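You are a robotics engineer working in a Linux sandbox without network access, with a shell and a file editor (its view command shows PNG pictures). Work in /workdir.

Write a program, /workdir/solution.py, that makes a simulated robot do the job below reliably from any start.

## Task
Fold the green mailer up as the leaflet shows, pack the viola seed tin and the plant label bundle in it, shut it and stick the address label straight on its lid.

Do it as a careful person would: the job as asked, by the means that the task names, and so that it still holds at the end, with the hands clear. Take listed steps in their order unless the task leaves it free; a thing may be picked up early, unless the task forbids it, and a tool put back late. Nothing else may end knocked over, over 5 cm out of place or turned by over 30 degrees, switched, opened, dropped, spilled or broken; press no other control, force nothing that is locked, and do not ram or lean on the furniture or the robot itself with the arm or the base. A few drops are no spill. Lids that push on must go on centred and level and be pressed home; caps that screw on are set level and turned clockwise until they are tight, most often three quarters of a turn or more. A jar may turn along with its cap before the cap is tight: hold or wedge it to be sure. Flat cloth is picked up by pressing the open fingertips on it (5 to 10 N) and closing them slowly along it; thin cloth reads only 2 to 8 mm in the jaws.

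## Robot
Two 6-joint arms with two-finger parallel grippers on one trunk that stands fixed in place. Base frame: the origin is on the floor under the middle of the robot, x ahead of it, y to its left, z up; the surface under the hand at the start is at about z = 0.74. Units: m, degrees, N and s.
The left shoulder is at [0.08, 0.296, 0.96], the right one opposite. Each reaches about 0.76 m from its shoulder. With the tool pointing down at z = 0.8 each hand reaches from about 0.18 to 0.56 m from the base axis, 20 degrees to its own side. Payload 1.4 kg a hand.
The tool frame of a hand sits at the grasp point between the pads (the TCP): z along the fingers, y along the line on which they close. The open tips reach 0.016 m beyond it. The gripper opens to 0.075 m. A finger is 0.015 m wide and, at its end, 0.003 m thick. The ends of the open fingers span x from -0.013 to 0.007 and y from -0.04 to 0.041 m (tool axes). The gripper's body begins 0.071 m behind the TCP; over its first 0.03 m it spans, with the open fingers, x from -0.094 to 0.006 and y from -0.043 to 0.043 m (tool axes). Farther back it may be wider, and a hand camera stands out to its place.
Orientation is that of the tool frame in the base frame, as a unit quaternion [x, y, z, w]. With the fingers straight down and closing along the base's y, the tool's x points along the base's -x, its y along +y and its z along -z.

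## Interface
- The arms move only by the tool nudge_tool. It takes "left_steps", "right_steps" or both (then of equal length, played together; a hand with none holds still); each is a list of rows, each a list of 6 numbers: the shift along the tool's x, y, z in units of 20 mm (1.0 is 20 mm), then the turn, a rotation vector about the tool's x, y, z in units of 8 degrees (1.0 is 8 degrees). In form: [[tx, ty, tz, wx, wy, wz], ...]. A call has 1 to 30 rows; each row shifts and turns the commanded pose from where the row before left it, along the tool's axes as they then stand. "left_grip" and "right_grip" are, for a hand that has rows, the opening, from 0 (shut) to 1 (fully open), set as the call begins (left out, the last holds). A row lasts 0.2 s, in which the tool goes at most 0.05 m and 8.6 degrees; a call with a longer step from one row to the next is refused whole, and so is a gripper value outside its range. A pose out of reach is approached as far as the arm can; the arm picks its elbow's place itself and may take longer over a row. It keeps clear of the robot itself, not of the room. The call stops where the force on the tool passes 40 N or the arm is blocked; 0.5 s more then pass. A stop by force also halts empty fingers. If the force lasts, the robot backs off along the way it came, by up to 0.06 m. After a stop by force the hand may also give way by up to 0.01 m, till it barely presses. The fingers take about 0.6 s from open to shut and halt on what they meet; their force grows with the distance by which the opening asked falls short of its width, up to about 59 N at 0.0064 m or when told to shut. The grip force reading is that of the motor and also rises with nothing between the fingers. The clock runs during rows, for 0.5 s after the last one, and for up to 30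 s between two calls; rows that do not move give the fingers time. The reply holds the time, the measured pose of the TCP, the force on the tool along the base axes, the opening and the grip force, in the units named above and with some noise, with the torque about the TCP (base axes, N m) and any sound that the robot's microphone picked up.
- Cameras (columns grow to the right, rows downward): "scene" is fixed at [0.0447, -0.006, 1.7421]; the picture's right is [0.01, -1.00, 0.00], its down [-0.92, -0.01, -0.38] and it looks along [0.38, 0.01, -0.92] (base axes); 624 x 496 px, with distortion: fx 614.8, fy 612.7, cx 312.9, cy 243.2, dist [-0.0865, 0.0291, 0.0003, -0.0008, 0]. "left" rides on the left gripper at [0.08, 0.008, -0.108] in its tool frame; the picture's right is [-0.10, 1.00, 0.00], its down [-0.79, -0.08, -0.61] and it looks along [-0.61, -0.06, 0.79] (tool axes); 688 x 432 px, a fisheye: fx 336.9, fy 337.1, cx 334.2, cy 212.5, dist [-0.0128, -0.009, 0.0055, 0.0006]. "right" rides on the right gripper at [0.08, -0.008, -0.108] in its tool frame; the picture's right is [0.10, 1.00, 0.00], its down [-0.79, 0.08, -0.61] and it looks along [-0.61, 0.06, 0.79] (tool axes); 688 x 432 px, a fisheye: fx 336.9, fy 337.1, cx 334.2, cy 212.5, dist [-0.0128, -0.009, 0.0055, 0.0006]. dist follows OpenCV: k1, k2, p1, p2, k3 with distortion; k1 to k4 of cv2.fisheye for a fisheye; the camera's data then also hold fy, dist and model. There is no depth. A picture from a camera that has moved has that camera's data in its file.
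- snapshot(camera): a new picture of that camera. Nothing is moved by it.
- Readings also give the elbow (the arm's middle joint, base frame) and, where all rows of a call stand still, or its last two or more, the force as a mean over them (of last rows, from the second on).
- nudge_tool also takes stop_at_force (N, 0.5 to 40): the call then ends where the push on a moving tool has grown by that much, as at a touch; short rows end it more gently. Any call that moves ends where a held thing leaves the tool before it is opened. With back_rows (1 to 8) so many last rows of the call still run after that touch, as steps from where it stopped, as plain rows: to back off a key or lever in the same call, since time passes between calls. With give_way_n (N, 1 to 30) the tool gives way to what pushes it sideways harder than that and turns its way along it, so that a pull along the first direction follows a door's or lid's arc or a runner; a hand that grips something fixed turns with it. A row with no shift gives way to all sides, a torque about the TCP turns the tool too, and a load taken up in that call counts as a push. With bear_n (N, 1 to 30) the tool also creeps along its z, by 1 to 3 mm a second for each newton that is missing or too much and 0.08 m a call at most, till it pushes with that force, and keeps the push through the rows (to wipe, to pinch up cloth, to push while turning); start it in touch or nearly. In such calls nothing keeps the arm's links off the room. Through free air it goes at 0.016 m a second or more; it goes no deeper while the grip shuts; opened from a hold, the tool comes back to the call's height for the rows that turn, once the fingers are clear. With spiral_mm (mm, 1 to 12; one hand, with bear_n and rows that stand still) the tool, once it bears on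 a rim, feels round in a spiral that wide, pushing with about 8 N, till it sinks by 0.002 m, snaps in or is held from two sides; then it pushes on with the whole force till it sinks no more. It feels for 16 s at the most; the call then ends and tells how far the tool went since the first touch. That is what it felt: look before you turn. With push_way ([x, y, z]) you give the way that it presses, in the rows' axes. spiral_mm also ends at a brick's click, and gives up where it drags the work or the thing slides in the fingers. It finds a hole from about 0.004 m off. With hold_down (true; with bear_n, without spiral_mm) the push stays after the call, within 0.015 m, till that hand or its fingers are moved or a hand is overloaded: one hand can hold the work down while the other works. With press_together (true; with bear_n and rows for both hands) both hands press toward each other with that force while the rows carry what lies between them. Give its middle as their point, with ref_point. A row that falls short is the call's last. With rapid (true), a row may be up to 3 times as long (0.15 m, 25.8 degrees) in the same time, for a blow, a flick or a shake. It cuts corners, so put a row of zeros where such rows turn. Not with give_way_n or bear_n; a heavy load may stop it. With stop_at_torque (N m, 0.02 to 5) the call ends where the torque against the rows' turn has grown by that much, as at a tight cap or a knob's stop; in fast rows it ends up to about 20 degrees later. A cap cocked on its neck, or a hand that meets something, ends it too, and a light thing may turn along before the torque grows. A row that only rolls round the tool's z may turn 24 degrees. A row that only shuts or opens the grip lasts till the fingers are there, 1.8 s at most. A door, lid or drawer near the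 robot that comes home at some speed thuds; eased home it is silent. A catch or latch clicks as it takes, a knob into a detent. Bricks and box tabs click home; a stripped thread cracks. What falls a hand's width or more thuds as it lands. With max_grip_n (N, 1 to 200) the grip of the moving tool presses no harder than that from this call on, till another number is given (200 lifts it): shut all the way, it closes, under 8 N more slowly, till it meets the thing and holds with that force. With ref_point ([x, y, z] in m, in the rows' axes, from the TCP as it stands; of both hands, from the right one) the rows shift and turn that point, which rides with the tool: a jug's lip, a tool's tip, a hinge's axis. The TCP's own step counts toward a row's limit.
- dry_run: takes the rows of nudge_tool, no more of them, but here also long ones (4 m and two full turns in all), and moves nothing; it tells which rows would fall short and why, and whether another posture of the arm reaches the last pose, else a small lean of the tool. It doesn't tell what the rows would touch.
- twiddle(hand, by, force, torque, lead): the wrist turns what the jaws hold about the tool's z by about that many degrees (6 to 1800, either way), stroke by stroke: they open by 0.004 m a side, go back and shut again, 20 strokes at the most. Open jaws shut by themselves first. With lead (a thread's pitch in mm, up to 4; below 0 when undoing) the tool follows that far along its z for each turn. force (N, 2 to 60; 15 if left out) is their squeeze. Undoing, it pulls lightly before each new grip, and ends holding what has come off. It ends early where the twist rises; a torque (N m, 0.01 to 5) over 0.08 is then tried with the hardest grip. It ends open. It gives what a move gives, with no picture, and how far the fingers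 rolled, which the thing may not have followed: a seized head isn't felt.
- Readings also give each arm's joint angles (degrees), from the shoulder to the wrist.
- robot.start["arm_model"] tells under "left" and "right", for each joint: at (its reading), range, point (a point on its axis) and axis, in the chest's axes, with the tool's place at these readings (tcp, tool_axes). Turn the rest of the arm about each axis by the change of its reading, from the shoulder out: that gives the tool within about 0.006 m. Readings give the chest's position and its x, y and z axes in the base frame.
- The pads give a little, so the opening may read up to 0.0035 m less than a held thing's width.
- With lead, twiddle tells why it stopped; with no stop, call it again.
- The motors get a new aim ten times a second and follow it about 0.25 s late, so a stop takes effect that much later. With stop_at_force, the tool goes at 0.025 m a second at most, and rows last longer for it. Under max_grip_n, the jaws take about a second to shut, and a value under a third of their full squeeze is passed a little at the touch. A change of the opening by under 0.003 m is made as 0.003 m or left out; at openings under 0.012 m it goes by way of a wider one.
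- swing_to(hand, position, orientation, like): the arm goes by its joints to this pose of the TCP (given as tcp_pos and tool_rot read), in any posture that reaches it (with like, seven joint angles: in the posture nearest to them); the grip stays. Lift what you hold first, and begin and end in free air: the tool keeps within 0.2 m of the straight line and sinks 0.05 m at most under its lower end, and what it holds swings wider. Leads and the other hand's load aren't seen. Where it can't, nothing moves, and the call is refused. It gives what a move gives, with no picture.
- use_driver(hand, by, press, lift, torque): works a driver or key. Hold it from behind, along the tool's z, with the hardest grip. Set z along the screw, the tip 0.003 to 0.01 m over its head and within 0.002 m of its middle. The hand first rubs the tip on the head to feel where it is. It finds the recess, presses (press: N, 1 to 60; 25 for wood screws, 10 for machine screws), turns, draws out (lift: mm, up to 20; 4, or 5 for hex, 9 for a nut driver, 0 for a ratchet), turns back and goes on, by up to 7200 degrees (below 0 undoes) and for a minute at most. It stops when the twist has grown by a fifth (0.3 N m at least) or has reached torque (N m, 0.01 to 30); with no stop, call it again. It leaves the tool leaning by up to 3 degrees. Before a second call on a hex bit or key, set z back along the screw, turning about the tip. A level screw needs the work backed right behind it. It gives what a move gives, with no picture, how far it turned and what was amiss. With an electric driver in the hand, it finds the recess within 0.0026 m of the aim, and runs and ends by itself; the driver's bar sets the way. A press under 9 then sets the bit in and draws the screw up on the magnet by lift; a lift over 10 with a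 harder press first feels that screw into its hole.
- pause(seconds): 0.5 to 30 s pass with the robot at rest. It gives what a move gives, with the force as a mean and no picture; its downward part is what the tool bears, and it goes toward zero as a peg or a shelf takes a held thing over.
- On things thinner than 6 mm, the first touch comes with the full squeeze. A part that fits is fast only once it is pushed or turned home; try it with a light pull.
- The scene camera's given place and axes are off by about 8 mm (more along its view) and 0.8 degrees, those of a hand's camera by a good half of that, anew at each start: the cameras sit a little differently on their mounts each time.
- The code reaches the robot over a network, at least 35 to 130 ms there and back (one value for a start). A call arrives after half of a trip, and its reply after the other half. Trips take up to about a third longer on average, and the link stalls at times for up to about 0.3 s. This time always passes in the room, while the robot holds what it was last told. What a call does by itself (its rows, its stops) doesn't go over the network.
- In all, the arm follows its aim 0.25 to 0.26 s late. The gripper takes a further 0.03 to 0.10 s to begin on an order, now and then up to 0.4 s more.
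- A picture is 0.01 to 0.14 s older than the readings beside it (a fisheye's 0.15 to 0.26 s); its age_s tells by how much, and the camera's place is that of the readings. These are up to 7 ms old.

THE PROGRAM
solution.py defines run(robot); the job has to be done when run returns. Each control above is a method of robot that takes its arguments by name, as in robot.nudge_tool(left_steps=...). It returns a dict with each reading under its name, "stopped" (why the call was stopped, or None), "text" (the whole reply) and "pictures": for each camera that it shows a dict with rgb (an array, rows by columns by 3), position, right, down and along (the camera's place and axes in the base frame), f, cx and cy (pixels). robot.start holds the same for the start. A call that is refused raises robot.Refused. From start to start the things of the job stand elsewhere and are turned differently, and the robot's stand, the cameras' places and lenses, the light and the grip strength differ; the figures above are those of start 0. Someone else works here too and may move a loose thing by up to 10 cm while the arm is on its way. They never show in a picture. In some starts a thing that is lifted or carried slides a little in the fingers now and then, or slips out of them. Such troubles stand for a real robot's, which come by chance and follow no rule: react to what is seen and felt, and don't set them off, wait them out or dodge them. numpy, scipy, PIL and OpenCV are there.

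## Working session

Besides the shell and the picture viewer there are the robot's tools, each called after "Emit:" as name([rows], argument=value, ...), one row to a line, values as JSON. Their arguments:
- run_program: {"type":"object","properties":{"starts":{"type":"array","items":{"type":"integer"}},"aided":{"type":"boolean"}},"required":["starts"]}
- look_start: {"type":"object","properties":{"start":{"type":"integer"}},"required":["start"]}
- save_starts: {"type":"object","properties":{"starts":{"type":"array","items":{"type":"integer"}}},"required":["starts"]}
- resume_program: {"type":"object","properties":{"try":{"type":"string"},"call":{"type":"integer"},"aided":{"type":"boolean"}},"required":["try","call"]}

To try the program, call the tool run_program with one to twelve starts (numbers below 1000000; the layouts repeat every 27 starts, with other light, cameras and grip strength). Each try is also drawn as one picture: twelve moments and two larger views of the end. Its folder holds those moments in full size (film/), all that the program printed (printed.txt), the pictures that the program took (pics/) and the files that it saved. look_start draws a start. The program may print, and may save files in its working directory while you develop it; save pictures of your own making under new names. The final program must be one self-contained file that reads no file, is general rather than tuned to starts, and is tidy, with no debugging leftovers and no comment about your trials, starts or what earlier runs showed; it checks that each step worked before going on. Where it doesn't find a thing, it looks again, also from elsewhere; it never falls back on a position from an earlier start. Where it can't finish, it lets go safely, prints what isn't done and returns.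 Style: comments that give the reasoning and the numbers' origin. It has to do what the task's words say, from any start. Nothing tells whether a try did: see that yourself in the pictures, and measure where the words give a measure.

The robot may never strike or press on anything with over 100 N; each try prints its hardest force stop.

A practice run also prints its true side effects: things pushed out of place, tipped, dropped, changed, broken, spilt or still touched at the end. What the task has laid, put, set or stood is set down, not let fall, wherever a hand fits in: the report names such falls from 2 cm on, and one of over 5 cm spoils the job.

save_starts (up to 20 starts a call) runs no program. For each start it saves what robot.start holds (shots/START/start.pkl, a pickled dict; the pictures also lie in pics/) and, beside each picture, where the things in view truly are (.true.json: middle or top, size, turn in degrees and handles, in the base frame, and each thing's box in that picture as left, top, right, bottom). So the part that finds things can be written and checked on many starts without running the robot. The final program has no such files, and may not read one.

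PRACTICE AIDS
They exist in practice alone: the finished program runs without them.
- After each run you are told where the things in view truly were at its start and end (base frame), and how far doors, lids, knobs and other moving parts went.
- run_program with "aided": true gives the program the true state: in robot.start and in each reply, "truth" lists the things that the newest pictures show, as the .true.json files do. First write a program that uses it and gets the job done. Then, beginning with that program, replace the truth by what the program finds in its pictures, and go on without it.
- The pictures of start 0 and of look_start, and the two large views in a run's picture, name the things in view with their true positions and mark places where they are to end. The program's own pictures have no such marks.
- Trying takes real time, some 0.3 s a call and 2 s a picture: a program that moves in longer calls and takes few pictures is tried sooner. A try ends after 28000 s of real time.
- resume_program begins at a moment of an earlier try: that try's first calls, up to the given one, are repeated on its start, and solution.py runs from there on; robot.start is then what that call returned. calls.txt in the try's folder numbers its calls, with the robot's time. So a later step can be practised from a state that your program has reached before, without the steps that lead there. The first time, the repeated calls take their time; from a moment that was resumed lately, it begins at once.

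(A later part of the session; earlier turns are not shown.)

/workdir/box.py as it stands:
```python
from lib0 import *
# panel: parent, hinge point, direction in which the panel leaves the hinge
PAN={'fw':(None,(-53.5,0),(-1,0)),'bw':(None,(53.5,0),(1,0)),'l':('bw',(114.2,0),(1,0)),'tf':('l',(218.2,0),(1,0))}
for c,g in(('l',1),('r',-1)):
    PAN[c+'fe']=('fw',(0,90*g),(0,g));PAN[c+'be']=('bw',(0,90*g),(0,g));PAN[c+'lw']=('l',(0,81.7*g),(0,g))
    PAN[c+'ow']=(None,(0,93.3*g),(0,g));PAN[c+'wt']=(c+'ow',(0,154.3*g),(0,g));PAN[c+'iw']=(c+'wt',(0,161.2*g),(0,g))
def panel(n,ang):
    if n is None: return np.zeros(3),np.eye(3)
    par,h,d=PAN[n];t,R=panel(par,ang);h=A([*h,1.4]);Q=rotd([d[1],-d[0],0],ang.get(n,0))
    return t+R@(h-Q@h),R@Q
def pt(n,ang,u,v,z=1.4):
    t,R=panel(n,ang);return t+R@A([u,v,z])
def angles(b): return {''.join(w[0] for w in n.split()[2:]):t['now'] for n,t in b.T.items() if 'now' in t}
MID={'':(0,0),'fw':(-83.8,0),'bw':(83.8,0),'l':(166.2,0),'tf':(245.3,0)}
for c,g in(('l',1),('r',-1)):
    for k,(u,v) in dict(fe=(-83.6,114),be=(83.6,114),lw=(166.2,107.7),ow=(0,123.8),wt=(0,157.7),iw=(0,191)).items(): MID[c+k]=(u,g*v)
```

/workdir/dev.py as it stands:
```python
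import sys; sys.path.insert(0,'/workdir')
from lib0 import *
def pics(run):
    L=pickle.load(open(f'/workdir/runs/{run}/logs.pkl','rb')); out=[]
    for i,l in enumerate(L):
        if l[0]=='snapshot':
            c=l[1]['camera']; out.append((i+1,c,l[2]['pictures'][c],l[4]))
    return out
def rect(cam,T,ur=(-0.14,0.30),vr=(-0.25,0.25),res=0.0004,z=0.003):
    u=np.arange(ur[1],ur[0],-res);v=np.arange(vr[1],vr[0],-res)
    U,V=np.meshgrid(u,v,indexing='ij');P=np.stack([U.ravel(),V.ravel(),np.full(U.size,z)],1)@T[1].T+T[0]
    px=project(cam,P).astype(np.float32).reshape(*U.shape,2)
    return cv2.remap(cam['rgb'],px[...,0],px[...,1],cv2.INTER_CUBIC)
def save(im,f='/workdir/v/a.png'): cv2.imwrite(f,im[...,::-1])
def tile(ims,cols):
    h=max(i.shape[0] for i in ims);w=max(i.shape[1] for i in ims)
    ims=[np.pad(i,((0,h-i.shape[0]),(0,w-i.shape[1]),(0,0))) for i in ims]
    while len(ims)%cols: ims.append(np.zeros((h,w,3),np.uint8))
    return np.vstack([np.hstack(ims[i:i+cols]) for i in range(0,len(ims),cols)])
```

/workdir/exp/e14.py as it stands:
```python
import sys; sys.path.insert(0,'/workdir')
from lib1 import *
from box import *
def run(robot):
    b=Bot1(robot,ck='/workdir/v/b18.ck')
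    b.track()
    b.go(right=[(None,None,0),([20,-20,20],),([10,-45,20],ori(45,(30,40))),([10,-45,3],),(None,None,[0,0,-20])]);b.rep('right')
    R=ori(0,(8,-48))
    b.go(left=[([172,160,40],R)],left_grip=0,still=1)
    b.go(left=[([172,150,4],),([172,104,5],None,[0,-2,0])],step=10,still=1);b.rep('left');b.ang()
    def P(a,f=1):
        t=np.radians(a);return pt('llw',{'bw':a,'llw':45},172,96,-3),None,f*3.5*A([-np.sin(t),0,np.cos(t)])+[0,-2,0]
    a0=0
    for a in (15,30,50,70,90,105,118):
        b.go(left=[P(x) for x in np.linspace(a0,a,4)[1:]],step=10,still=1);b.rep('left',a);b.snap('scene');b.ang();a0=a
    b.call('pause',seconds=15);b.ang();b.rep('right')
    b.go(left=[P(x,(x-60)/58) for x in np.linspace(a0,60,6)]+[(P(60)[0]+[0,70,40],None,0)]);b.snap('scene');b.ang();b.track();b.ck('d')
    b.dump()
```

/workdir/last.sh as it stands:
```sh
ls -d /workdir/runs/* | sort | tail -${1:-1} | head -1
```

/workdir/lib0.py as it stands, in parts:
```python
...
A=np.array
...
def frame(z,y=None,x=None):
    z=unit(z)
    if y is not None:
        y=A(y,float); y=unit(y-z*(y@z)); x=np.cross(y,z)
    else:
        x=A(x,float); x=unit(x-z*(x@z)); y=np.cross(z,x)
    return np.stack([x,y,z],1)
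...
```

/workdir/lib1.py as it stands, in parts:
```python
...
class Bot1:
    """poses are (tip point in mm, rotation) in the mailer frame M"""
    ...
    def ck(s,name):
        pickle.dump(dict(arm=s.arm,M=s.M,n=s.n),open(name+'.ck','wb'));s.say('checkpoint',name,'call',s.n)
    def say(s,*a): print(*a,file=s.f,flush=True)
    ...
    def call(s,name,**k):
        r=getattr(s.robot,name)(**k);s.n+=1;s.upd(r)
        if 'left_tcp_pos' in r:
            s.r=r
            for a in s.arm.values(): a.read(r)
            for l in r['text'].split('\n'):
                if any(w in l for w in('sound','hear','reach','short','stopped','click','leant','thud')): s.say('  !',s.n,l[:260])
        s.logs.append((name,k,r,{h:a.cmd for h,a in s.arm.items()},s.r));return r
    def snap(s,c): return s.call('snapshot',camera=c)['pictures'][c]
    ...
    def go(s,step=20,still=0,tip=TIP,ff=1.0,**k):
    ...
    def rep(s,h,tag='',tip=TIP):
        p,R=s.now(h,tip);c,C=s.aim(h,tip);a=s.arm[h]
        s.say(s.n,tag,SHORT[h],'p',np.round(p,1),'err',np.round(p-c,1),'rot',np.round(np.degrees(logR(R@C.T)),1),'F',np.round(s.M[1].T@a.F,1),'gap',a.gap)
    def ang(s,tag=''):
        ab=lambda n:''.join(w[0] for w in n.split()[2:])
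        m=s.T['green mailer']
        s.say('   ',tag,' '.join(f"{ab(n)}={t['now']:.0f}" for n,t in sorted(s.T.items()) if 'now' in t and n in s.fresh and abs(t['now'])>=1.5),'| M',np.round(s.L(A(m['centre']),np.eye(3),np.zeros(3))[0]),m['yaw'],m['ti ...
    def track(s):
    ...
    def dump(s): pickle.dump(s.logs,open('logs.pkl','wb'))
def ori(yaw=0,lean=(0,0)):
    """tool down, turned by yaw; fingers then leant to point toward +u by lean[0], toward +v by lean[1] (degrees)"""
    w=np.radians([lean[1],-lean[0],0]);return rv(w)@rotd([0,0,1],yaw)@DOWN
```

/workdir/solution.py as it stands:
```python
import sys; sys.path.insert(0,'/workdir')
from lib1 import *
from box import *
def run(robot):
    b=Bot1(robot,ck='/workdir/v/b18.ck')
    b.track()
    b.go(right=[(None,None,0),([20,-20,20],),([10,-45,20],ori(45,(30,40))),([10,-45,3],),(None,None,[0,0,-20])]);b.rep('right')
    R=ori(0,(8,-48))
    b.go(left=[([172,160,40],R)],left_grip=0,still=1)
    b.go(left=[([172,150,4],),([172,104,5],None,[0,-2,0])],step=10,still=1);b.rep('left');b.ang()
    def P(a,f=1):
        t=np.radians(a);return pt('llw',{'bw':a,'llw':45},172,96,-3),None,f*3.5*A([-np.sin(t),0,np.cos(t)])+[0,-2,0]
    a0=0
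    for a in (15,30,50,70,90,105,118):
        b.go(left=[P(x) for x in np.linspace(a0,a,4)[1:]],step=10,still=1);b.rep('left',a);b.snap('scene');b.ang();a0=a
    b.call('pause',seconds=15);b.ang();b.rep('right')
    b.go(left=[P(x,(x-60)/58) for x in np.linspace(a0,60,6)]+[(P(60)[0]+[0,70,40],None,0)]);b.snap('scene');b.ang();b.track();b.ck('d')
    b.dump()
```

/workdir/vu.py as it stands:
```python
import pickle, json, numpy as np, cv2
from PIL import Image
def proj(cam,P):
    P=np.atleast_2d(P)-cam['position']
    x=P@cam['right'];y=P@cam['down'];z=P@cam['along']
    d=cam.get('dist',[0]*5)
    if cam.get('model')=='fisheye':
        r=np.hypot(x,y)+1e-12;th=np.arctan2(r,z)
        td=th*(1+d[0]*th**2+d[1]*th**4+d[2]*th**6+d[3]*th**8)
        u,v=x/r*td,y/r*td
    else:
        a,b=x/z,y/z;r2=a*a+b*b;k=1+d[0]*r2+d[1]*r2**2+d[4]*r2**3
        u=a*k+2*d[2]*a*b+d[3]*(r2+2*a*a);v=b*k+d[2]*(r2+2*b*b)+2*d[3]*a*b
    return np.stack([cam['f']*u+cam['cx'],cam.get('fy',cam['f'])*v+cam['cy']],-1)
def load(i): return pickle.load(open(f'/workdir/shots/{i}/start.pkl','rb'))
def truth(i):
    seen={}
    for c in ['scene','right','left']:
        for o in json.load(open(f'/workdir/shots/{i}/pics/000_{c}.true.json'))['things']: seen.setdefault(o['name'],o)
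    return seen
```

Emit:
resume_program(try="009_start18", call=13, aided=true)

```text
start 18: the program ran to its end; ended at 61 s after 20 calls; force stops 0; side effects: sp box is still touched; picture: runs/016_start18/film.png
truly, at the start (base frame, m): green mailer middle [0.361, 0.026, 0.741], turned -80.0 degrees; viola seed tin middle [0.336, 0.333, 0.748], turned -84.0 degrees; green mailer inside top [0.365, 0.027, 0.743], turned -80.0 degrees; plant label bundle middle [0.573, 0.271, 0.748], turned 88.0 degrees; address label middle [0.583, -0.3, 0.815], turned -84.0 degrees; green mailer left inner wall middle [0.327, 0.214, 0.741], turned to 0.0 degrees (shut 90.0, open 0.0); green mailer left wall top middle [0.333, 0.182, 0.741], turned to 0.0 degrees (shut 90.0, open 0.0); green mailer left outer wall middle [0.339, 0.148, 0.741], turned to -0.0 degrees (shut 90.0, open 0.0); green mailer left front ear middle [0.259, 0.123, 0.741], turned to -0.0 degrees (shut 90.0, open 0.0); green mailer left back ear middle [0.422, 0.152, 0.741], turned to 0.0 degrees (shut 90.0, open 0.0); green mailer right front ear middle [0.3, -0.1, 0.741], turned to -0.0 degrees (shut 90.0, open 0.0); green mailer front wall middle [0.278, 0.011, 0.741], turned to 0.0 degrees (shut 90.0, open 0.0); green mailer right outer wall middle [0.383, -0.096, 0.741], turned to -0.0 degrees (shut 90.0, open 0.0); green mailer right wall top middle [0.389, -0.129, 0.741], turned to 0.0 degrees (shut 90.0, open 0.0); green mailer right inner wall middle [0.395, -0.162, 0.741], turned to 0.0 degrees (shut 90.0, open 0.0); green mailer left lid wing middle [0.506, 0.158, 0.741], turned to 0.0 degrees (shut 90.0, open 0.0)
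truly, at the end (base frame, m): green mailer middle [0.365, 0.007, 0.741], turned -89.0 degrees; viola seed tin middle [0.336, 0.333, 0.748], turned -84.0 degrees; green mailer inside top [0.369, 0.007, 0.743], turned -89.0 degrees; plant label bundle middle [0.573, 0.271, 0.748], turned 88.0 degrees; address label middle [0.583, -0.3, 0.815], turned -84.0 degrees; green mailer back wall middle [0.449, 0.009, 0.741], turned to -0.0 degrees (shut 90.0, open 0.0); green mailer right outer wall middle [0.367, -0.117, 0.741], turned to -0.0 degrees (shut 90.0, open 0.0); green mailer front wall middle [0.281, 0.006, 0.742], turned to 0.1 degrees (shut 90.0, open 0.0); green mailer right back ear middle [0.45, -0.105, 0.742], turned to 1.3 degrees (shut 90.0, open 0.0); green mailer right front ear middle [0.285, -0.108, 0.742], turned to 1.3 degrees (shut 90.0, open 0.0); green mailer right wall top middle [0.368, -0.15, 0.742], turned to 0.0 degrees (shut 90.0, open 0.0); green mailer left outer wall middle [0.363, 0.131, 0.742], turned to 0.5 degrees (shut 90.0, open 0.0); green mailer lid middle [0.531, 0.01, 0.742], turned to 0.1 degrees (shut 90.0, open 0.0); green mailer left back ear middle [0.446, 0.122, 0.742], turned to 0.1 degrees (shut 90.0, open 0.0); green mailer right inner wall middle [0.369, -0.184, 0.742], turned to 0.0 degrees (shut 90.0, open 0.0); green mailer left inner wall middle [0.362, 0.198, 0.742], turned to -0.1 degrees (shut 90.0, open 0.0)
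truly, parts that move: green mailer left inner wall turns from 90 (shut) to 0 (open) degrees: 0 at the start, -0.1 to 0 on the way, -0.1 at the end; green mailer left wall top turns from 90 (shut) to 0 (open) degrees: 0 at the start, -0.1 to 0 on the way, -0.1 at the end; green mailer left outer wall turns from 90 (shut) to 0 (open) degrees: -0 at the start, -0.2 to 0.5 on the way, 0.5 at the end; green mailer left front ear turns from 90 (shut) to 0 (open) degrees: -0 at the start, -0 to 0.5 on the way, 0.5 at the end; green mailer left back ear turns from 90 (shut) to 0 (open) degrees: 0 at the start, 0 to 0.1 on the way, 0.1 at the end; green mailer right front ear turns from 90 (shut) to 0 (open) degrees: -0 at the start, -0 to 1.3 on the way, 1.3 at the end; green mailer front wall turns from 90 (shut) to 0 (open) degrees: 0 at the start, 0 to 0.1 on the way, 0.1 at the end; green mailer right outer wall turns from 90 (shut) to 0 (open) degrees: -0 at the start, -0 to 1.4 on the way, -0 at the end
```

```bash
cd /workdir; cat $(sh last.sh)/log.txt; python - <<'EOF'
from dev import *
import subprocess
run=subprocess.check_output('sh last.sh',shell=True,text=True).strip().split('/')[-1]
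P=[p for p in pics(run) if p[1]=='scene']
save(tile([p[2]['rgb'][::1,::1][90:400,110:460] for p in P],4))
EOF
```

```text
   track [362.8  27.6] 9.1 res 2.2 12
  ! 14 stopped in row 19 (right hand): the arm was blocked (hand on something outside); the commanded pose is now the measured one
14  R p [ 23.1 -37.   12. ] err [0. 0. 0.] rot [0. 0. 0.] F [ 0.4 -0.7  1. ] gap 0.0
16  L p [171.3  98.    0.4] err [-0.7 -6.  -4.6] rot [-0.4 -0.4 -0.3] F [-2.3  0.2  1.5] gap 0.0
     llw=23 | M [ -4. -10.   2.] -84.0 0 
17 15 L p [165.4  84.8  41.8] err [ -0.7 -10.1   3. ] rot [-1.3  0.1 -0.7] F [ 2.4  0.3 -2. ] gap 0.0
     bw=6 llw=42 l=2 | M [ -5. -16.   4.] -86.0 1 
19 30 L p [147.8  82.9  70.5] err [ -4.8 -12.    3.8] rot [-1.4  0.6 -0.9] F [ 1.9 -0.1 -0.6] gap 0.0
     llw=22 | M [ -1. -21.   2.] -89.0 0 
21 50 L p [115.2  83.5  95.6] err [ -9.1 -11.4  -1. ] rot [-1.7  1.9 -1. ] F [ 1.1  0.3 -0.6] gap 0.0
     llw=22 | M [ -1. -21.   2.] -89.0 0 
23 70 L p [ 74.1  82.7 110.6] err [-13.4 -12.3  -4.6] rot [-1.8  2.4 -1.8] F [ 2.   1.3 -0.5] gap 0.0
      | M [ -1. -21.   2.] -89.0 0 
25 90 L p [ 29.7  85.1 110.2] err [-16.8  -9.8  -9.7] rot [-1.   3.3 -1.6] F [ 0.6  0.3 -0.7] gap 0.0
      | M [ -1. -21.   2.] -89.0 0 
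27 105 L p [ -1.   88.5 101.1] err [-17.1  -6.4 -12.9] rot [-0.4  3.4 -1.3] F [ 2.5  0.8 -0.7] gap 0.0
      | M [ -1. -21.   2.] -89.0 0 
29 118 L p [-26.4  90.5  88.2] err [-18.1  -4.4 -14.5] rot [ 0.2  3.5 -1.2] F [ 1.8 -0.2 -0.2] gap 0.0
      | M [ -1. -21.   2.] -89.0 0 
      | M [ -1. -21.   2.] -89.0 0 
31  R p [ 18.9 -39.7   7.1] err [-4.2 -2.7 -4.9] rot [-0.7  1.2 -0.1] F [-0.1 -0.1  1.6] gap 0.0
      | M [ -1. -21.   1.] -89.0 0 
   track [365.1   7.2] 1.0 res 1.4 12
checkpoint d call 33
```

View /workdir/v/a.png

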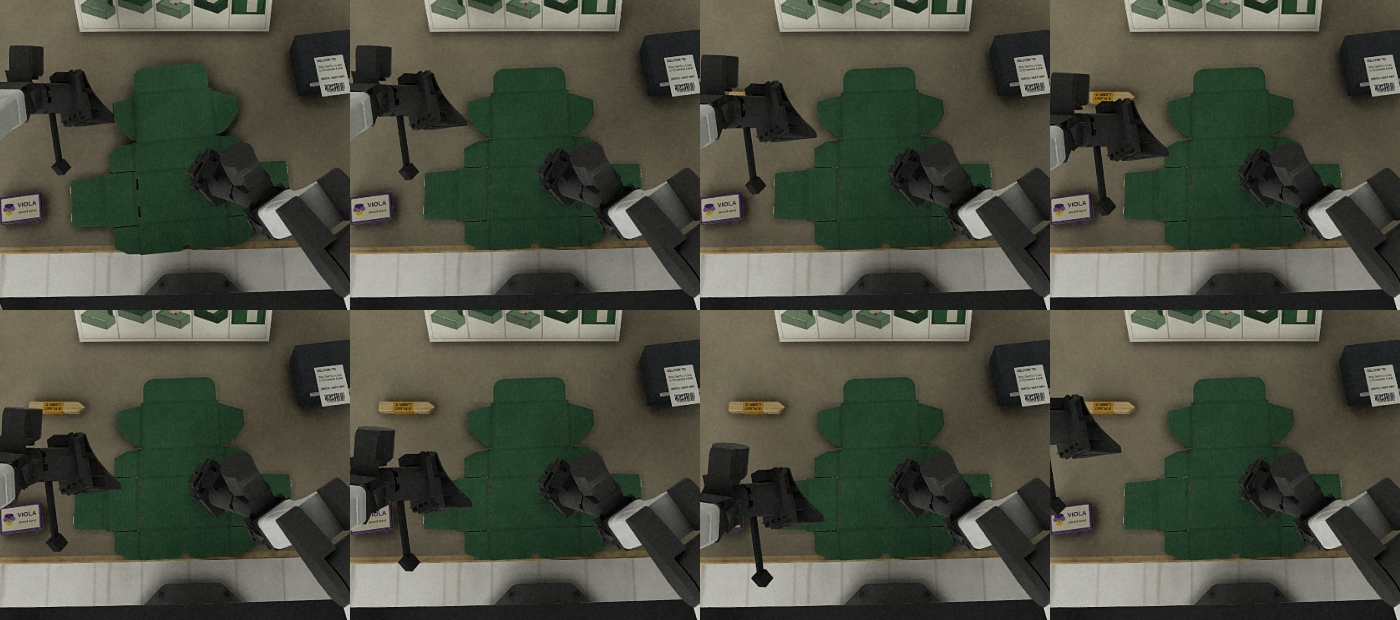

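```bash
cd /workdir
sed -i 's/ori(45,(30,40))/ori(45,(24,33))/' exp/e14.py; cp exp/e14.py solution.py
cat > show.py <<'EOF'
from dev import *
import subprocess
run=subprocess.check_output('sh last.sh',shell=True,text=True).strip().split('/')[-1]
cam=sys.argv[1] if len(sys.argv)>1 else 'scene';sel=slice(*[int(x) if x else None for x in sys.argv[2].split(':')]) if len(sys.argv)>2 else slice(None)
P=[p for p in pics(run) if cam=='all' or p[1]==cam or (cam=='hand' and p[1]!='scene')][sel];ims=[]
for n,c,k,r in P:
    im=k['rgb'][90:400,110:460] if c=='scene' else cv2.resize(k['rgb'],None,fx=0.72,fy=0.72,interpolation=cv2.INTER_AREA)
    im=(255*(im/255.)**0.7).astype(np.uint8);cv2.putText(im,f'{n}',(2,14),0,0.5,(255,0,0));ims.append(im)
save(tile(ims,min(len(ims),4 if cam=='scene' else 3)))
EOF
```

```text
(no output)
```

Emit:
resume_program(try="009_start18", call=13, aided=true)

```text
start 18: the program ran to its end; ended at 60 s after 20 calls; force stops 0; side effects: sp box is still touched; picture: runs/017_start18/film.png
truly, at the start (base frame, m): green mailer middle [0.361, 0.026, 0.741], turned -80.0 degrees; viola seed tin middle [0.336, 0.333, 0.748], turned -84.0 degrees; green mailer inside top [0.365, 0.027, 0.743], turned -80.0 degrees; plant label bundle middle [0.573, 0.271, 0.748], turned 88.0 degrees; address label middle [0.583, -0.3, 0.815], turned -84.0 degrees; green mailer left inner wall middle [0.327, 0.214, 0.741], turned to 0.0 degrees (shut 90.0, open 0.0); green mailer left wall top middle [0.333, 0.182, 0.741], turned to 0.0 degrees (shut 90.0, open 0.0); green mailer left outer wall middle [0.339, 0.148, 0.741], turned to -0.0 degrees (shut 90.0, open 0.0); green mailer left front ear middle [0.259, 0.123, 0.741],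 turned to -0.0 degrees (shut 90.0, open 0.0); green mailer left back ear middle [0.422, 0.152, 0.741], turned to 0.0 degrees (shut 90.0, open 0.0); green mailer right front ear middle [0.3, -0.1, 0.741], turned to -0.0 degrees (shut 90.0, open 0.0); green mailer front wall middle [0.278, 0.011, 0.741], turned to 0.0 degrees (shut 90.0, open 0.0); green mailer right outer wall middle [0.383, -0.096, 0.741], turned to -0.0 degrees (shut 90.0, open 0.0); green mailer right wall top middle [0.389, -0.129, 0.741], turned to 0.0 degrees (shut 90.0, open 0.0); green mailer right inner wall middle [0.395, -0.162, 0.741], turned to 0.0 degrees (shut 90.0, open 0.0); green mailer left lid wing middle [0.506, 0.158, 0.741], turned to 0.0 degrees (shut 90.0, open 0.0)
truly, at the end (base frame, m): green mailer middle [0.365, 0.029, 0.741], turned -81.0 degrees; viola seed tin middle [0.336, 0.333, 0.748], turned -84.0 degrees; green mailer inside top [0.369, 0.03, 0.743], turned -81.0 degrees; plant label bundle middle [0.573, 0.271, 0.748], turned 88.0 degrees; address label middle [0.583, -0.3, 0.815], turned -84.0 degrees; green mailer right outer wall middle [0.384, -0.093, 0.742], turned to 0.1 degrees (shut 90.0, open 0.0); green mailer right front ear middle [0.301, -0.095, 0.742], turned to 0.0 degrees (shut 90.0, open 0.0); green mailer front wall middle [0.282, 0.016, 0.742], turned to 0.1 degrees (shut 90.0, open 0.0); green mailer right wall top middle [0.389, -0.127, 0.742], turned to -0.0 degrees (shut 90.0, open 0.0); green mailer right back ear middle [0.464, -0.07, 0.745], turned to 0.1 degrees (shut 90.0, open 0.0); green mailer back wall middle [0.448, 0.042, 0.745], turned to 7.2 degrees (shut 90.0, open 0.0); green mailer right inner wall middle [0.394, -0.16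, 0.742], turned to -0.0 degrees (shut 90.0, open 0.0); green mailer left lid wing middle [0.512, 0.153, 0.768], turned to 35.2 degrees (shut 90.0, open 0.0); green mailer left back ear middle [0.429, 0.154, 0.745], turned to 0.1 degrees (shut 90.0, open 0.0); green mailer right lid wing middle [0.545, -0.049, 0.755], turned to 0.1 degrees (shut 90.0, open 0.0); green mailer lid middle [0.529, 0.054, 0.755], turned to -1.0 degrees (shut 90.0, open 0.0)
truly, parts that move: green mailer left inner wall turns from 90 (shut) to 0 (open) degrees: 0 at the start, 0 to 0 on the way, -0 at the end; green mailer left wall top turns from 90 (shut) to 0 (open) degrees: 0 at the start, 0 to 0 on the way, -0 at the end; green mailer left outer wall turns from 90 (shut) to 0 (open) degrees: -0 at the start, -0 to 0.1 on the way, 0 at the end; green mailer left front ear turns from 90 (shut) to 0 (open) degrees: -0 at the start, -0 to 0.1 on the way, 0 at the end; green mailer left back ear turns from 90 (shut) to 0 (open) degrees: 0 at the start, 0 to 0.1 on the way, 0.1 at the end; green mailer right front ear turns from 90 (shut) to 0 (open) degrees: -0 at the start, -0 to -0 on the way, 0 at the end; green mailer front wall turns from 90 (shut) to 0 (open) degrees: 0 at the start, 0 to 0.1 on the way, 0.1 at the end; green mailer right outer wall turns from 90 (shut) to 0 (open) degrees: -0 at the start, -0 to 0.1 on the way, 0.1 at the end
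```

```bash
cd /workdir; cat $(sh last.sh)/log.txt; python show.py scene 1::2
```

```text
   track [362.8  27.6] 9.1 res 2.2 12
14  R p [  2.8 -48.9  -2.9] err [-7.2 -3.9 -5.9] rot [ 0.4  1.  -0.1] F [-3.5 -4.7 27.4] gap 0.0
16  L p [169.5 103.    2.8] err [-2.5 -1.  -2.2] rot [-0.   0.5  0.1] F [1.5 1.7 0.2] gap 0.0
     llw=41 | M [1. 1. 1.] -81.0 0 
17 15 L p [161.8  93.3  40.3] err [-4.3 -1.6  1.4] rot [-0.4  0.9 -0.3] F [ 3.9  1.1 -2.6] gap 0.0
     bw=14 llw=54 l=4 | M [2. 1. 1.] -81.0 0 
19 30 L p [147.4  94.5  66.3] err [-5.3 -0.4 -0.4] rot [-0.1  0.6 -0.4] F [ 3.3  2.  -2.4] gap 0.0
     bw=28 llw=54 l=6 | M [2. 1. 1.] -81.0 0 
21 50 L p [113.6  85.6 102.8] err [-10.7  -9.3   6.1] rot [-1.5  1.4 -1.5] F [ 1.2 -0.3 -0.5] gap 0.0
     bw=7 llw=35 | M [2. 1. 1.] -81.0 0 
23 70 L p [ 73.1  85.1 117.6] err [-14.3  -9.8   2.5] rot [-1.8  2.3 -1.7] F [ 1.9 -0.7 -0.4] gap 0.0
     bw=7 llw=35 | M [2. 1. 1.] -81.0 0 
25 90 L p [ 28.2  87.3 118.5] err [-18.3  -7.6  -1.4] rot [-1.5  3.1 -1.7] F [ 1.3 -0.5 -0.8] gap 0.0
     bw=7 | M [2. 1. 1.] -81.0 0 
27 105 L p [ -3.4  90.  110. ] err [-19.4  -4.9  -4.1] rot [-1.2  3.5 -1.7] F [0.5 0.  0. ] gap 0.0
     bw=7 | M [2. 1. 1.] -81.0 0 
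29 118 L p [-27.7  92.9  96.7] err [-19.4  -2.   -6. ] rot [-0.5  3.5 -1.5] F [ 1.7 -0.2 -0.1] gap 0.0
     bw=7 | M [2. 1. 1.] -81.0 0 
     bw=7 | M [2. 1. 1.] -81.0 0 
31  R p [  3.8 -47.2  -1.9] err [-6.2 -2.2 -4.9] rot [1.  0.8 0.1] F [-4.4 -3.5 25.2] gap 0.0
     bw=7 llw=35 | M [2. 1. 1.] -81.0 0 
   track [365.1  29.2] 8.8 res 3.0 12
checkpoint d call 33
```

View /workdir/v/a.png

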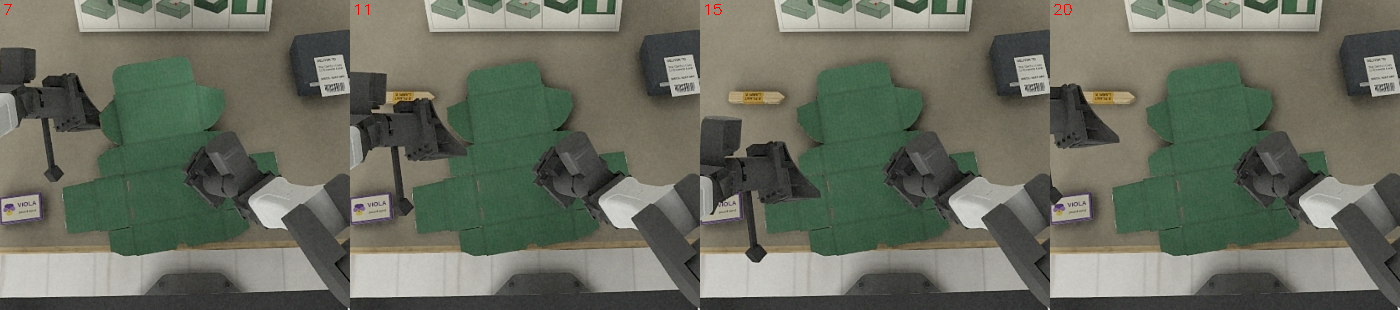

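```bash
cd /workdir; cp runs/017_start18/d.ck v/d18.ck; cat > exp/e15.py <<'EOF'
import sys; sys.path.insert(0,'/workdir')
from lib1 import *
from box import *
def run(robot):
    b=Bot1(robot,ck='/workdir/v/d18.ck')
    def grasp(al,back=0,f=0):
        w=np.interp(al,[0,50,100],[38,38,20]);an={'bw':al,'llw':w};t,R=panel('llw',an)
        ps=np.radians(np.interp(al,[0,60,100],[10,-10,-15]));a=np.radians(al)
        z=A([np.sin(ps),-np.cos(ps),0])
        return pt('llw',an,170,104)-back*R@z,R@frame(z,y=[0,0,-1]),f*3.5*A([-np.sin(a),0,np.cos(a)])
    p,R,_=grasp(7,45)
    b.go(left=[(p+[0,20,30],R),(p,)],left_grip=0.35)
    b.go(left=[grasp(7)],still=1,step=10);b.rep('left')
    b.go(left=[(None,)],left_grip=0,max_grip_n=40,still=5);b.rep('left');b.ang()
    a0=7
    for a in (40,70,90,105):
        b.go(left=[grasp(x,0,1) for x in np.linspace(a0,a,6)[1:]],step=10,still=1);b.rep('left',a);b.snap('scene');b.ang();a0=a
        b.say(np.degrees(b.arm['left'].q))
    b.call('pause',seconds=15);b.ang();b.rep('right')
    b.go(left=[grasp(x,0,(x-62)/43) for x in np.linspace(a0,62,6)]);b.ang()
    b.go(left=[(None,),(None,),grasp(62,50)],left_grip=0.6);b.snap('scene');b.ang();b.track();b.ck('e')
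    # second stage
    b.go(right=[(None,None,0),([10,-45,30],),([-25,-140,30],ori(0,(10,15))),([-25,-140,3],),(None,None,[0,0,-22])],right_grip=1);b.rep('right')
    R=ori(0,(0,-52));a0=angles(b)['bw']
    def P(a,f=1,v=58,off=10):
        t=np.radians(a);return pt('l',{'bw':a},170,v,-off),R,f*3.3*A([-np.sin(t),0,np.cos(t)])
    b.go(left=[P(a0,0,170,45),P(a0,0,58,40)],left_grip=0);b.snap('scene');b.ang()
    for a in (80,105,125,145,160):
        b.go(left=[P(x,min(1,(x-55)/50)) for x in np.linspace(a0,a,4)[1:]],step=10,still=1);b.rep('left',a);b.snap('scene');b.ang();a0=a
    b.call('pause',seconds=5);b.ang();b.rep('right')
    b.go(left=[P(x,(x-85)/75) for x in np.linspace(a0,85,8)]+[P(85,0,170,30)]);b.snap('scene');b.ang();b.track();b.ck('f')
    b.dump()
EOF
cp exp/e15.py solution.py
```

```text
(no output)
```

Emit:
resume_program(try="017_start18", call=33, aided=true)

```text
start 18: the program ran to its end; ended at 128 s after 32 calls; force stops 0; side effects: sp box right inner is still touched; picture: runs/018_start18/film.png
truly, at the start (base frame, m): green mailer middle [0.361, 0.026, 0.741], turned -80.0 degrees; viola seed tin middle [0.336, 0.333, 0.748], turned -84.0 degrees; green mailer inside top [0.365, 0.027, 0.743], turned -80.0 degrees; plant label bundle middle [0.573, 0.271, 0.748], turned 88.0 degrees; address label middle [0.583, -0.3, 0.815], turned -84.0 degrees; green mailer left inner wall middle [0.327, 0.214, 0.741], turned to 0.0 degrees (shut 90.0, open 0.0); green mailer left wall top middle [0.333, 0.182, 0.741], turned to 0.0 degrees (shut 90.0, open 0.0); green mailer left outer wall middle [0.339, 0.148, 0.741], turned to -0.0 degrees (shut 90.0, open 0.0); green mailer left front ear middle [0.259, 0.123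, 0.741], turned to -0.0 degrees (shut 90.0, open 0.0); green mailer left back ear middle [0.422, 0.152, 0.741], turned to 0.0 degrees (shut 90.0, open 0.0); green mailer right front ear middle [0.3, -0.1, 0.741], turned to -0.0 degrees (shut 90.0, open 0.0); green mailer front wall middle [0.278, 0.011, 0.741], turned to 0.0 degrees (shut 90.0, open 0.0); green mailer right outer wall middle [0.383, -0.096, 0.741], turned to -0.0 degrees (shut 90.0, open 0.0); green mailer right wall top middle [0.389, -0.129, 0.741], turned to 0.0 degrees (shut 90.0, open 0.0); green mailer right inner wall middle [0.395, -0.162, 0.741], turned to 0.0 degrees (shut 90.0, open 0.0); green mailer left lid wing middle [0.506, 0.158, 0.741], turned to 0.0 degrees (shut 90.0, open 0.0)
truly, at the end (base frame, m): green mailer middle [0.272, -0.003, 0.742], turned -37.0 degrees; viola seed tin middle [0.336, 0.333, 0.748], turned -84.0 degrees; green mailer inside top [0.274, 0.0, 0.743], turned -37.0 degrees; plant label bundle middle [0.573, 0.271, 0.748], turned 88.0 degrees; address label middle [0.583, -0.3, 0.815], turned -84.0 degrees; green mailer right outer wall middle [0.371, -0.078, 0.742], turned to -0.9 degrees (shut 90.0, open 0.0); green mailer right wall top middle [0.398, -0.098, 0.742], turned to -1.4 degrees (shut 90.0, open 0.0); green mailer right front ear middle [0.312, -0.137, 0.743], turned to 1.4 degrees (shut 90.0, open 0.0); green mailer right inner wall middle [0.424, -0.118, 0.742], turned to 2.2 degrees (shut 90.0, open 0.0); green mailer tuck flap middle [0.382, 0.145, 0.881], turned to 0.2 degrees (shut 90.0, open 0.0); green mailer right back ear middle [0.407, -0.011, 0.762], turned to 0.1 degrees (shut 90.0, open 0.0); green mailer lid middle [0.351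, 0.103, 0.822], turned to 6.6 degrees (shut 90.0, open 0.0); green mailer front wall middle [0.221, -0.07, 0.742], turned to 1.3 degrees (shut 90.0, open 0.0); green mailer left lid wing middle [0.265, 0.156, 0.83], turned to 35.0 degrees (shut 90.0, open 0.0); green mailer back wall middle [0.317, 0.058, 0.763], turned to 42.0 degrees (shut 90.0, open 0.0); green mailer right lid wing middle [0.435, 0.041, 0.822], turned to -1.4 degrees (shut 90.0, open 0.0)
truly, parts that move: green mailer left inner wall turns from 90 (shut) to 0 (open) degrees: 0 at the start, 0 to 0 on the way, -0 at the end; green mailer left wall top turns from 90 (shut) to 0 (open) degrees: 0 at the start, -0.1 to 0 on the way, -0.1 at the end; green mailer left outer wall turns from 90 (shut) to 0 (open) degrees: -0 at the start, -0.3 to 0.1 on the way, -0.3 at the end; green mailer left front ear turns from 90 (shut) to 0 (open) degrees: -0 at the start, -0 to 0.1 on the way, 0 at the end; green mailer left back ear turns from 90 (shut) to 0 (open) degrees: 0 at the start, 0 to 0.1 on the way, 0.1 at the end; green mailer right front ear turns from 90 (shut) to 0 (open) degrees: -0 at the start, -0 to 2.2 on the way, 1.4 at the end; green mailer front wall turns from 90 (shut) to 0 (open) degrees: 0 at the start, 0 to 1.3 on the way, 1.3 at the end; green mailer right outer wall turns from 90 (shut) to 0 (open) degrees: -0 at the start, -5.4 to 0.8 on the way, -0.9 at the end
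```

```bash
cd /workdir; cat $(sh last.sh)/log.txt; python show.py scene 3:11
```

```text
35  L p [166.1  98.3  25.7] err [-1.4 -1.  -3.5] rot [ 0.3  0.2 -0.2] F [-2.3  0.1  0.4] gap 0.0258
36  L p [168.3  97.7  25. ] err [ 0.9 -1.6 -4.2] rot [0.1 0.2 0.2] F [-1.8  0.4  1.6] gap 0.002
     bw=8 llw=38 | M [-0. -0.  1.] -81.0 0 
37 40 L p [133.1  97.7  82.9] err [-0.8 -1.6 -3.9] rot [0.1 0.4 0.3] F [ 3.3 -1.8 -4.9] gap 0.0024
     bw=42 llw=39 l=-3 | M [0. 1. 1.] -81.0 0 
[  3.45  30.86 121.56 -15.75  47.33  11.53]
39 70 L p [ 79.1 101.5 107.6] err [-3.5  0.7 -7.2] rot [0.4 1.4 0.4] F [ 3.4  0.6 -3.4] gap 0.0024
     bw=71 llw=32 l=-3 | M [-1.  2.  2.] -80.0 0 
[  4.84  18.42 144.2  -39.03  45.09  -3.16]
41 90 L p [ 40.5 104.1 108.7] err [-4.   2.  -9.2] rot [0.4 1.9 0.5] F [ 2.5  0.7 -1.5] gap 0.0024
     bw=90 llw=23 l=-2 | M [-3.  2.  2.] -79.0 0 
[  5.32  18.6  158.12 -62.05  41.17 -14.85]
43 105 L p [ 20.8 111.1 103.7] err [ 4.8  8.4 -8.3] rot [0.2 3.3 4. ] F [3.8 3.9 4.1] gap 0.0024
     bw=83 llw=18 l=17 | M [-10.   5.   1.] -74.0 0 
[  6.57  26.5  167.46 -86.61  44.03 -21.3 ]
     bw=83 llw=18 l=18 | M [-10.   5.   1.] -74.0 0 
45  R p [ -0.6 -43.7  -0.9] err [-8.3  2.5 -3.9] rot [1.9 0.4 1.9] F [-5.7 -4.2 25.3] gap 0.0
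     bw=49 llw=32 l=12 | M [-6.  5.  1.] -76.0 0 
  ! 47 left hand out of reach, approached as far as the arm can: row 1 (row 1: the arm can't take that pose from this posture; short by 0.0 m and 3.0 degrees)
     bw=41 llw=33 l=6 | M [-5.  5.  1.] -76.0 0 
   track [358.7  32.8] 13.7 res 1.7 12
checkpoint e call 49
50  R p [ -30.8 -143.8    2.6] err [-5.8 -3.8 -0.4] rot [-1.3  1.2 -0.5] F [-1.4  2.1 30.1] gap 0.0741
     bw=38 llw=39 l=6 riw=2 rwt=-2 | M [16. -6.  3.] -74.0 1 
53 80 L p [ 83.7  56.9 113.6] err [-1.3 -1.1 -0.5] rot [-0.2 -0.2 -0.4] F [ 2.7  1.  -0.4] gap 0.0
     bw=74 llw=35 l=8 riw=6 row=-4 | M [14. -6. 18.] -74.0 9 
55 105 L p [ 30.1  58.1 114.3] err [-4.2  0.1 -2.6] rot [ 0.   0.1 -0.4] F [ 2.7  0.3 -0.2] gap 0.0
     bw=87 llw=35 l=8 riw=6 row=-5 | M [-9. -3. 15.] -66.0 9 
57 125 L p [-8.9 63.2 94.7] err [-4.9  5.2 -8.6] rot [ 1.1  0.9 -0.1] F [ 2.4 -0.1  0.4] gap 0.0
     bw=80 llw=35 l=7 rfe=2 riw=6 row=-4 | M [-48.  -3.  23.] -53.0 11 
59 145 L p [-41.7  64.8  66.2] err [ -6.3   6.8 -11.3] rot [2.4 0.7 0.3] F [2.4 0.9 0.5] gap 0.0
     bw=78 llw=35 l=7 riw=4 row=-5 | M [-76.  -8.   8.] -43.0 6 
61 160 L p [-56.5  66.6  39.5] err [ -4.4   8.6 -12.5] rot [2.7 0.6 0.8] F [-0.4  2.3  1.5] gap 0.0
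     bw=68 llw=35 l=6 riw=2 row=-2 | M [-92. -13.   3.] -38.0 2 
     bw=64 llw=35 l=6 riw=2 row=-2 | M [-93. -14.   4.] -37.0 2 
63  R p [ -29.2 -144.1    1.5] err [-4.2 -4.1 -1.5] rot [-1.7  0.6  0.3] F [-1.6  1.8 28.4] gap 0.0745
     bw=42 llw=35 l=7 riw=2 | M [-93. -14.   2.] -37.0 0 
   track [271.3  -2.8] 53.1 res 2.8 12
checkpoint f call 65
```

View /workdir/v/a.png

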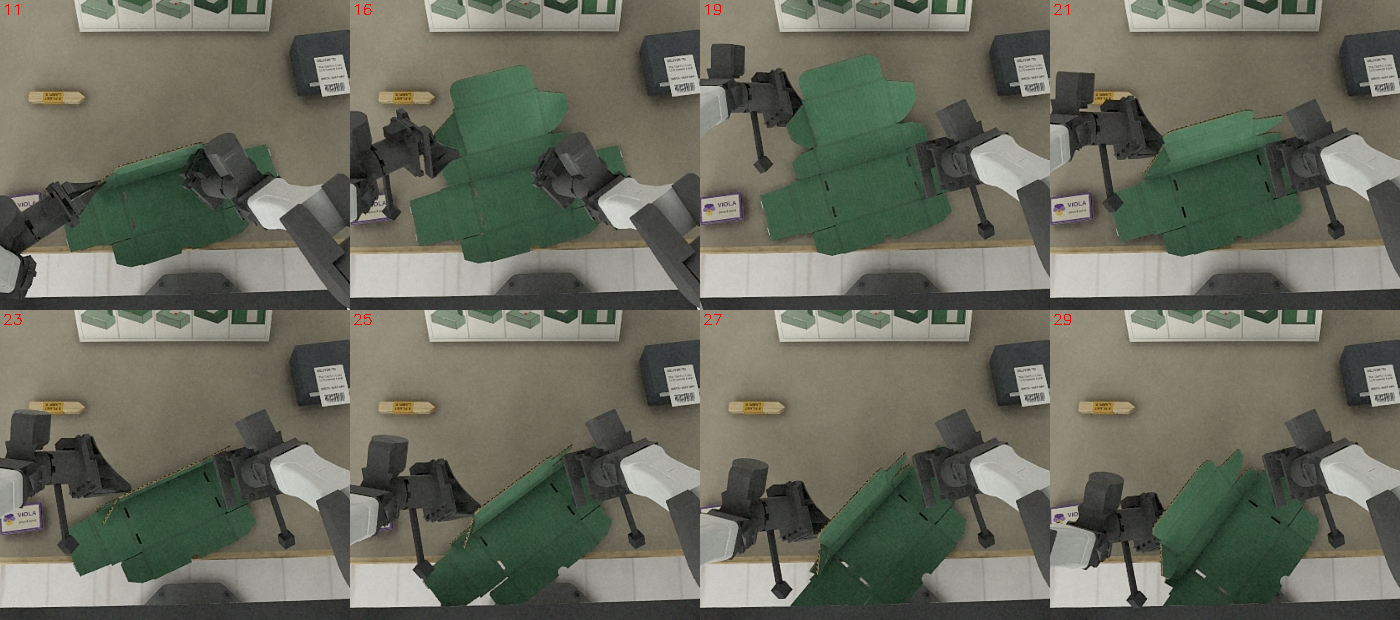

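```bash
cd /workdir; python - <<'EOF'
from vu import *
T=truth(18)
for k in ('green mailer','green mailer left back ear','green mailer left wall top','green mailer left inner wall','green mailer inside','address label'):
    if k in T: print(T[k])
print([k for k in T])
import dev
L=pickle.load(open('runs/018_start18/logs.pkl','rb'))
best=None
for run in('004_start0','005_start18'):
    for n,h,cam,r in dev.pics(run):
        if h!='scene' and cam['along'][2]>-0.75: best=(run,n,cam)
print(best[:2])
s=load(3)['pictures']['scene']['rgb'];print(s.shape)
im=load(0)['pictures']['scene']['rgb'][0:160,180:440]
dev.save(cv2.resize(im,None,fx=4,fy=4,interpolation=cv2.INTER_CUBIC))
EOF
```

```text
{'name': 'green mailer', 'centre': [0.361, 0.026, 0.741], 'size': [0.186, 0.107, 0.003], 'yaw': -80.0, 'tilt': 0, 'foot_top_z': [0.74, 0.743], 'box': [234, 254, 326, 320]}
{'name': 'green mailer left back ear', 'centre': [0.422, 0.152, 0.741], 'handles': [[0.415, 0.169, 0.741]], 'moves': 'turns', 'axis': [0.98, 0.18, 0.0], 'pivot': [0.428, 0.13, 0.741], 'now': 0.0, 'shut_open': [90.0, 0.0], 'box': [209, 240, 235, 270]}
{'name': 'green mailer left wall top', 'centre': [0.333, 0.182, 0.741], 'moves': 'turns', 'axis': [0.98, 0.18, 0.0], 'pivot': [0.333, 0.178, 0.741], 'now': 0.0, 'shut_open': [90.0, 0.0], 'box': [201, 275, 213, 325]}
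{'name': 'green mailer left inner wall', 'centre': [0.327, 0.214, 0.741], 'handles': [[0.323, 0.236, 0.741]], 'moves': 'turns', 'axis': [0.98, 0.18, 0.0], 'pivot': [0.332, 0.185, 0.741], 'now': 0.0, 'shut_open': [90.0, 0.0], 'box': [174, 275, 209, 329]}
{'name': 'green mailer inside', 'top': [0.365, 0.027, 0.743], 'size': [0.142, 0.08], 'yaw': -80.0}
{'name': 'address label', 'centre': [0.583, -0.3, 0.815], 'size': [0.06, 0.085, 0.0], 'yaw': -84.0, 'tilt': 0, 'foot_top_z': [0.814, 0.816], 'box': [424, 144, 461, 187]}
['green mailer', 'viola seed tin', 'green mailer inside', 'plant label bundle', 'address label', 'green mailer left inner wall', 'green mailer left wall top', 'green mailer left outer wall', 'green mailer left front ear', 'green mailer left back ear', 'green mailer right front ear', 'green mailer front wall', 'green mailer right outer wall', 'green mailer right wall top', 'green mailer right inner wall', 'green mailer left lid wing']
('005_start18', 187)
(496, 624, 3)
```

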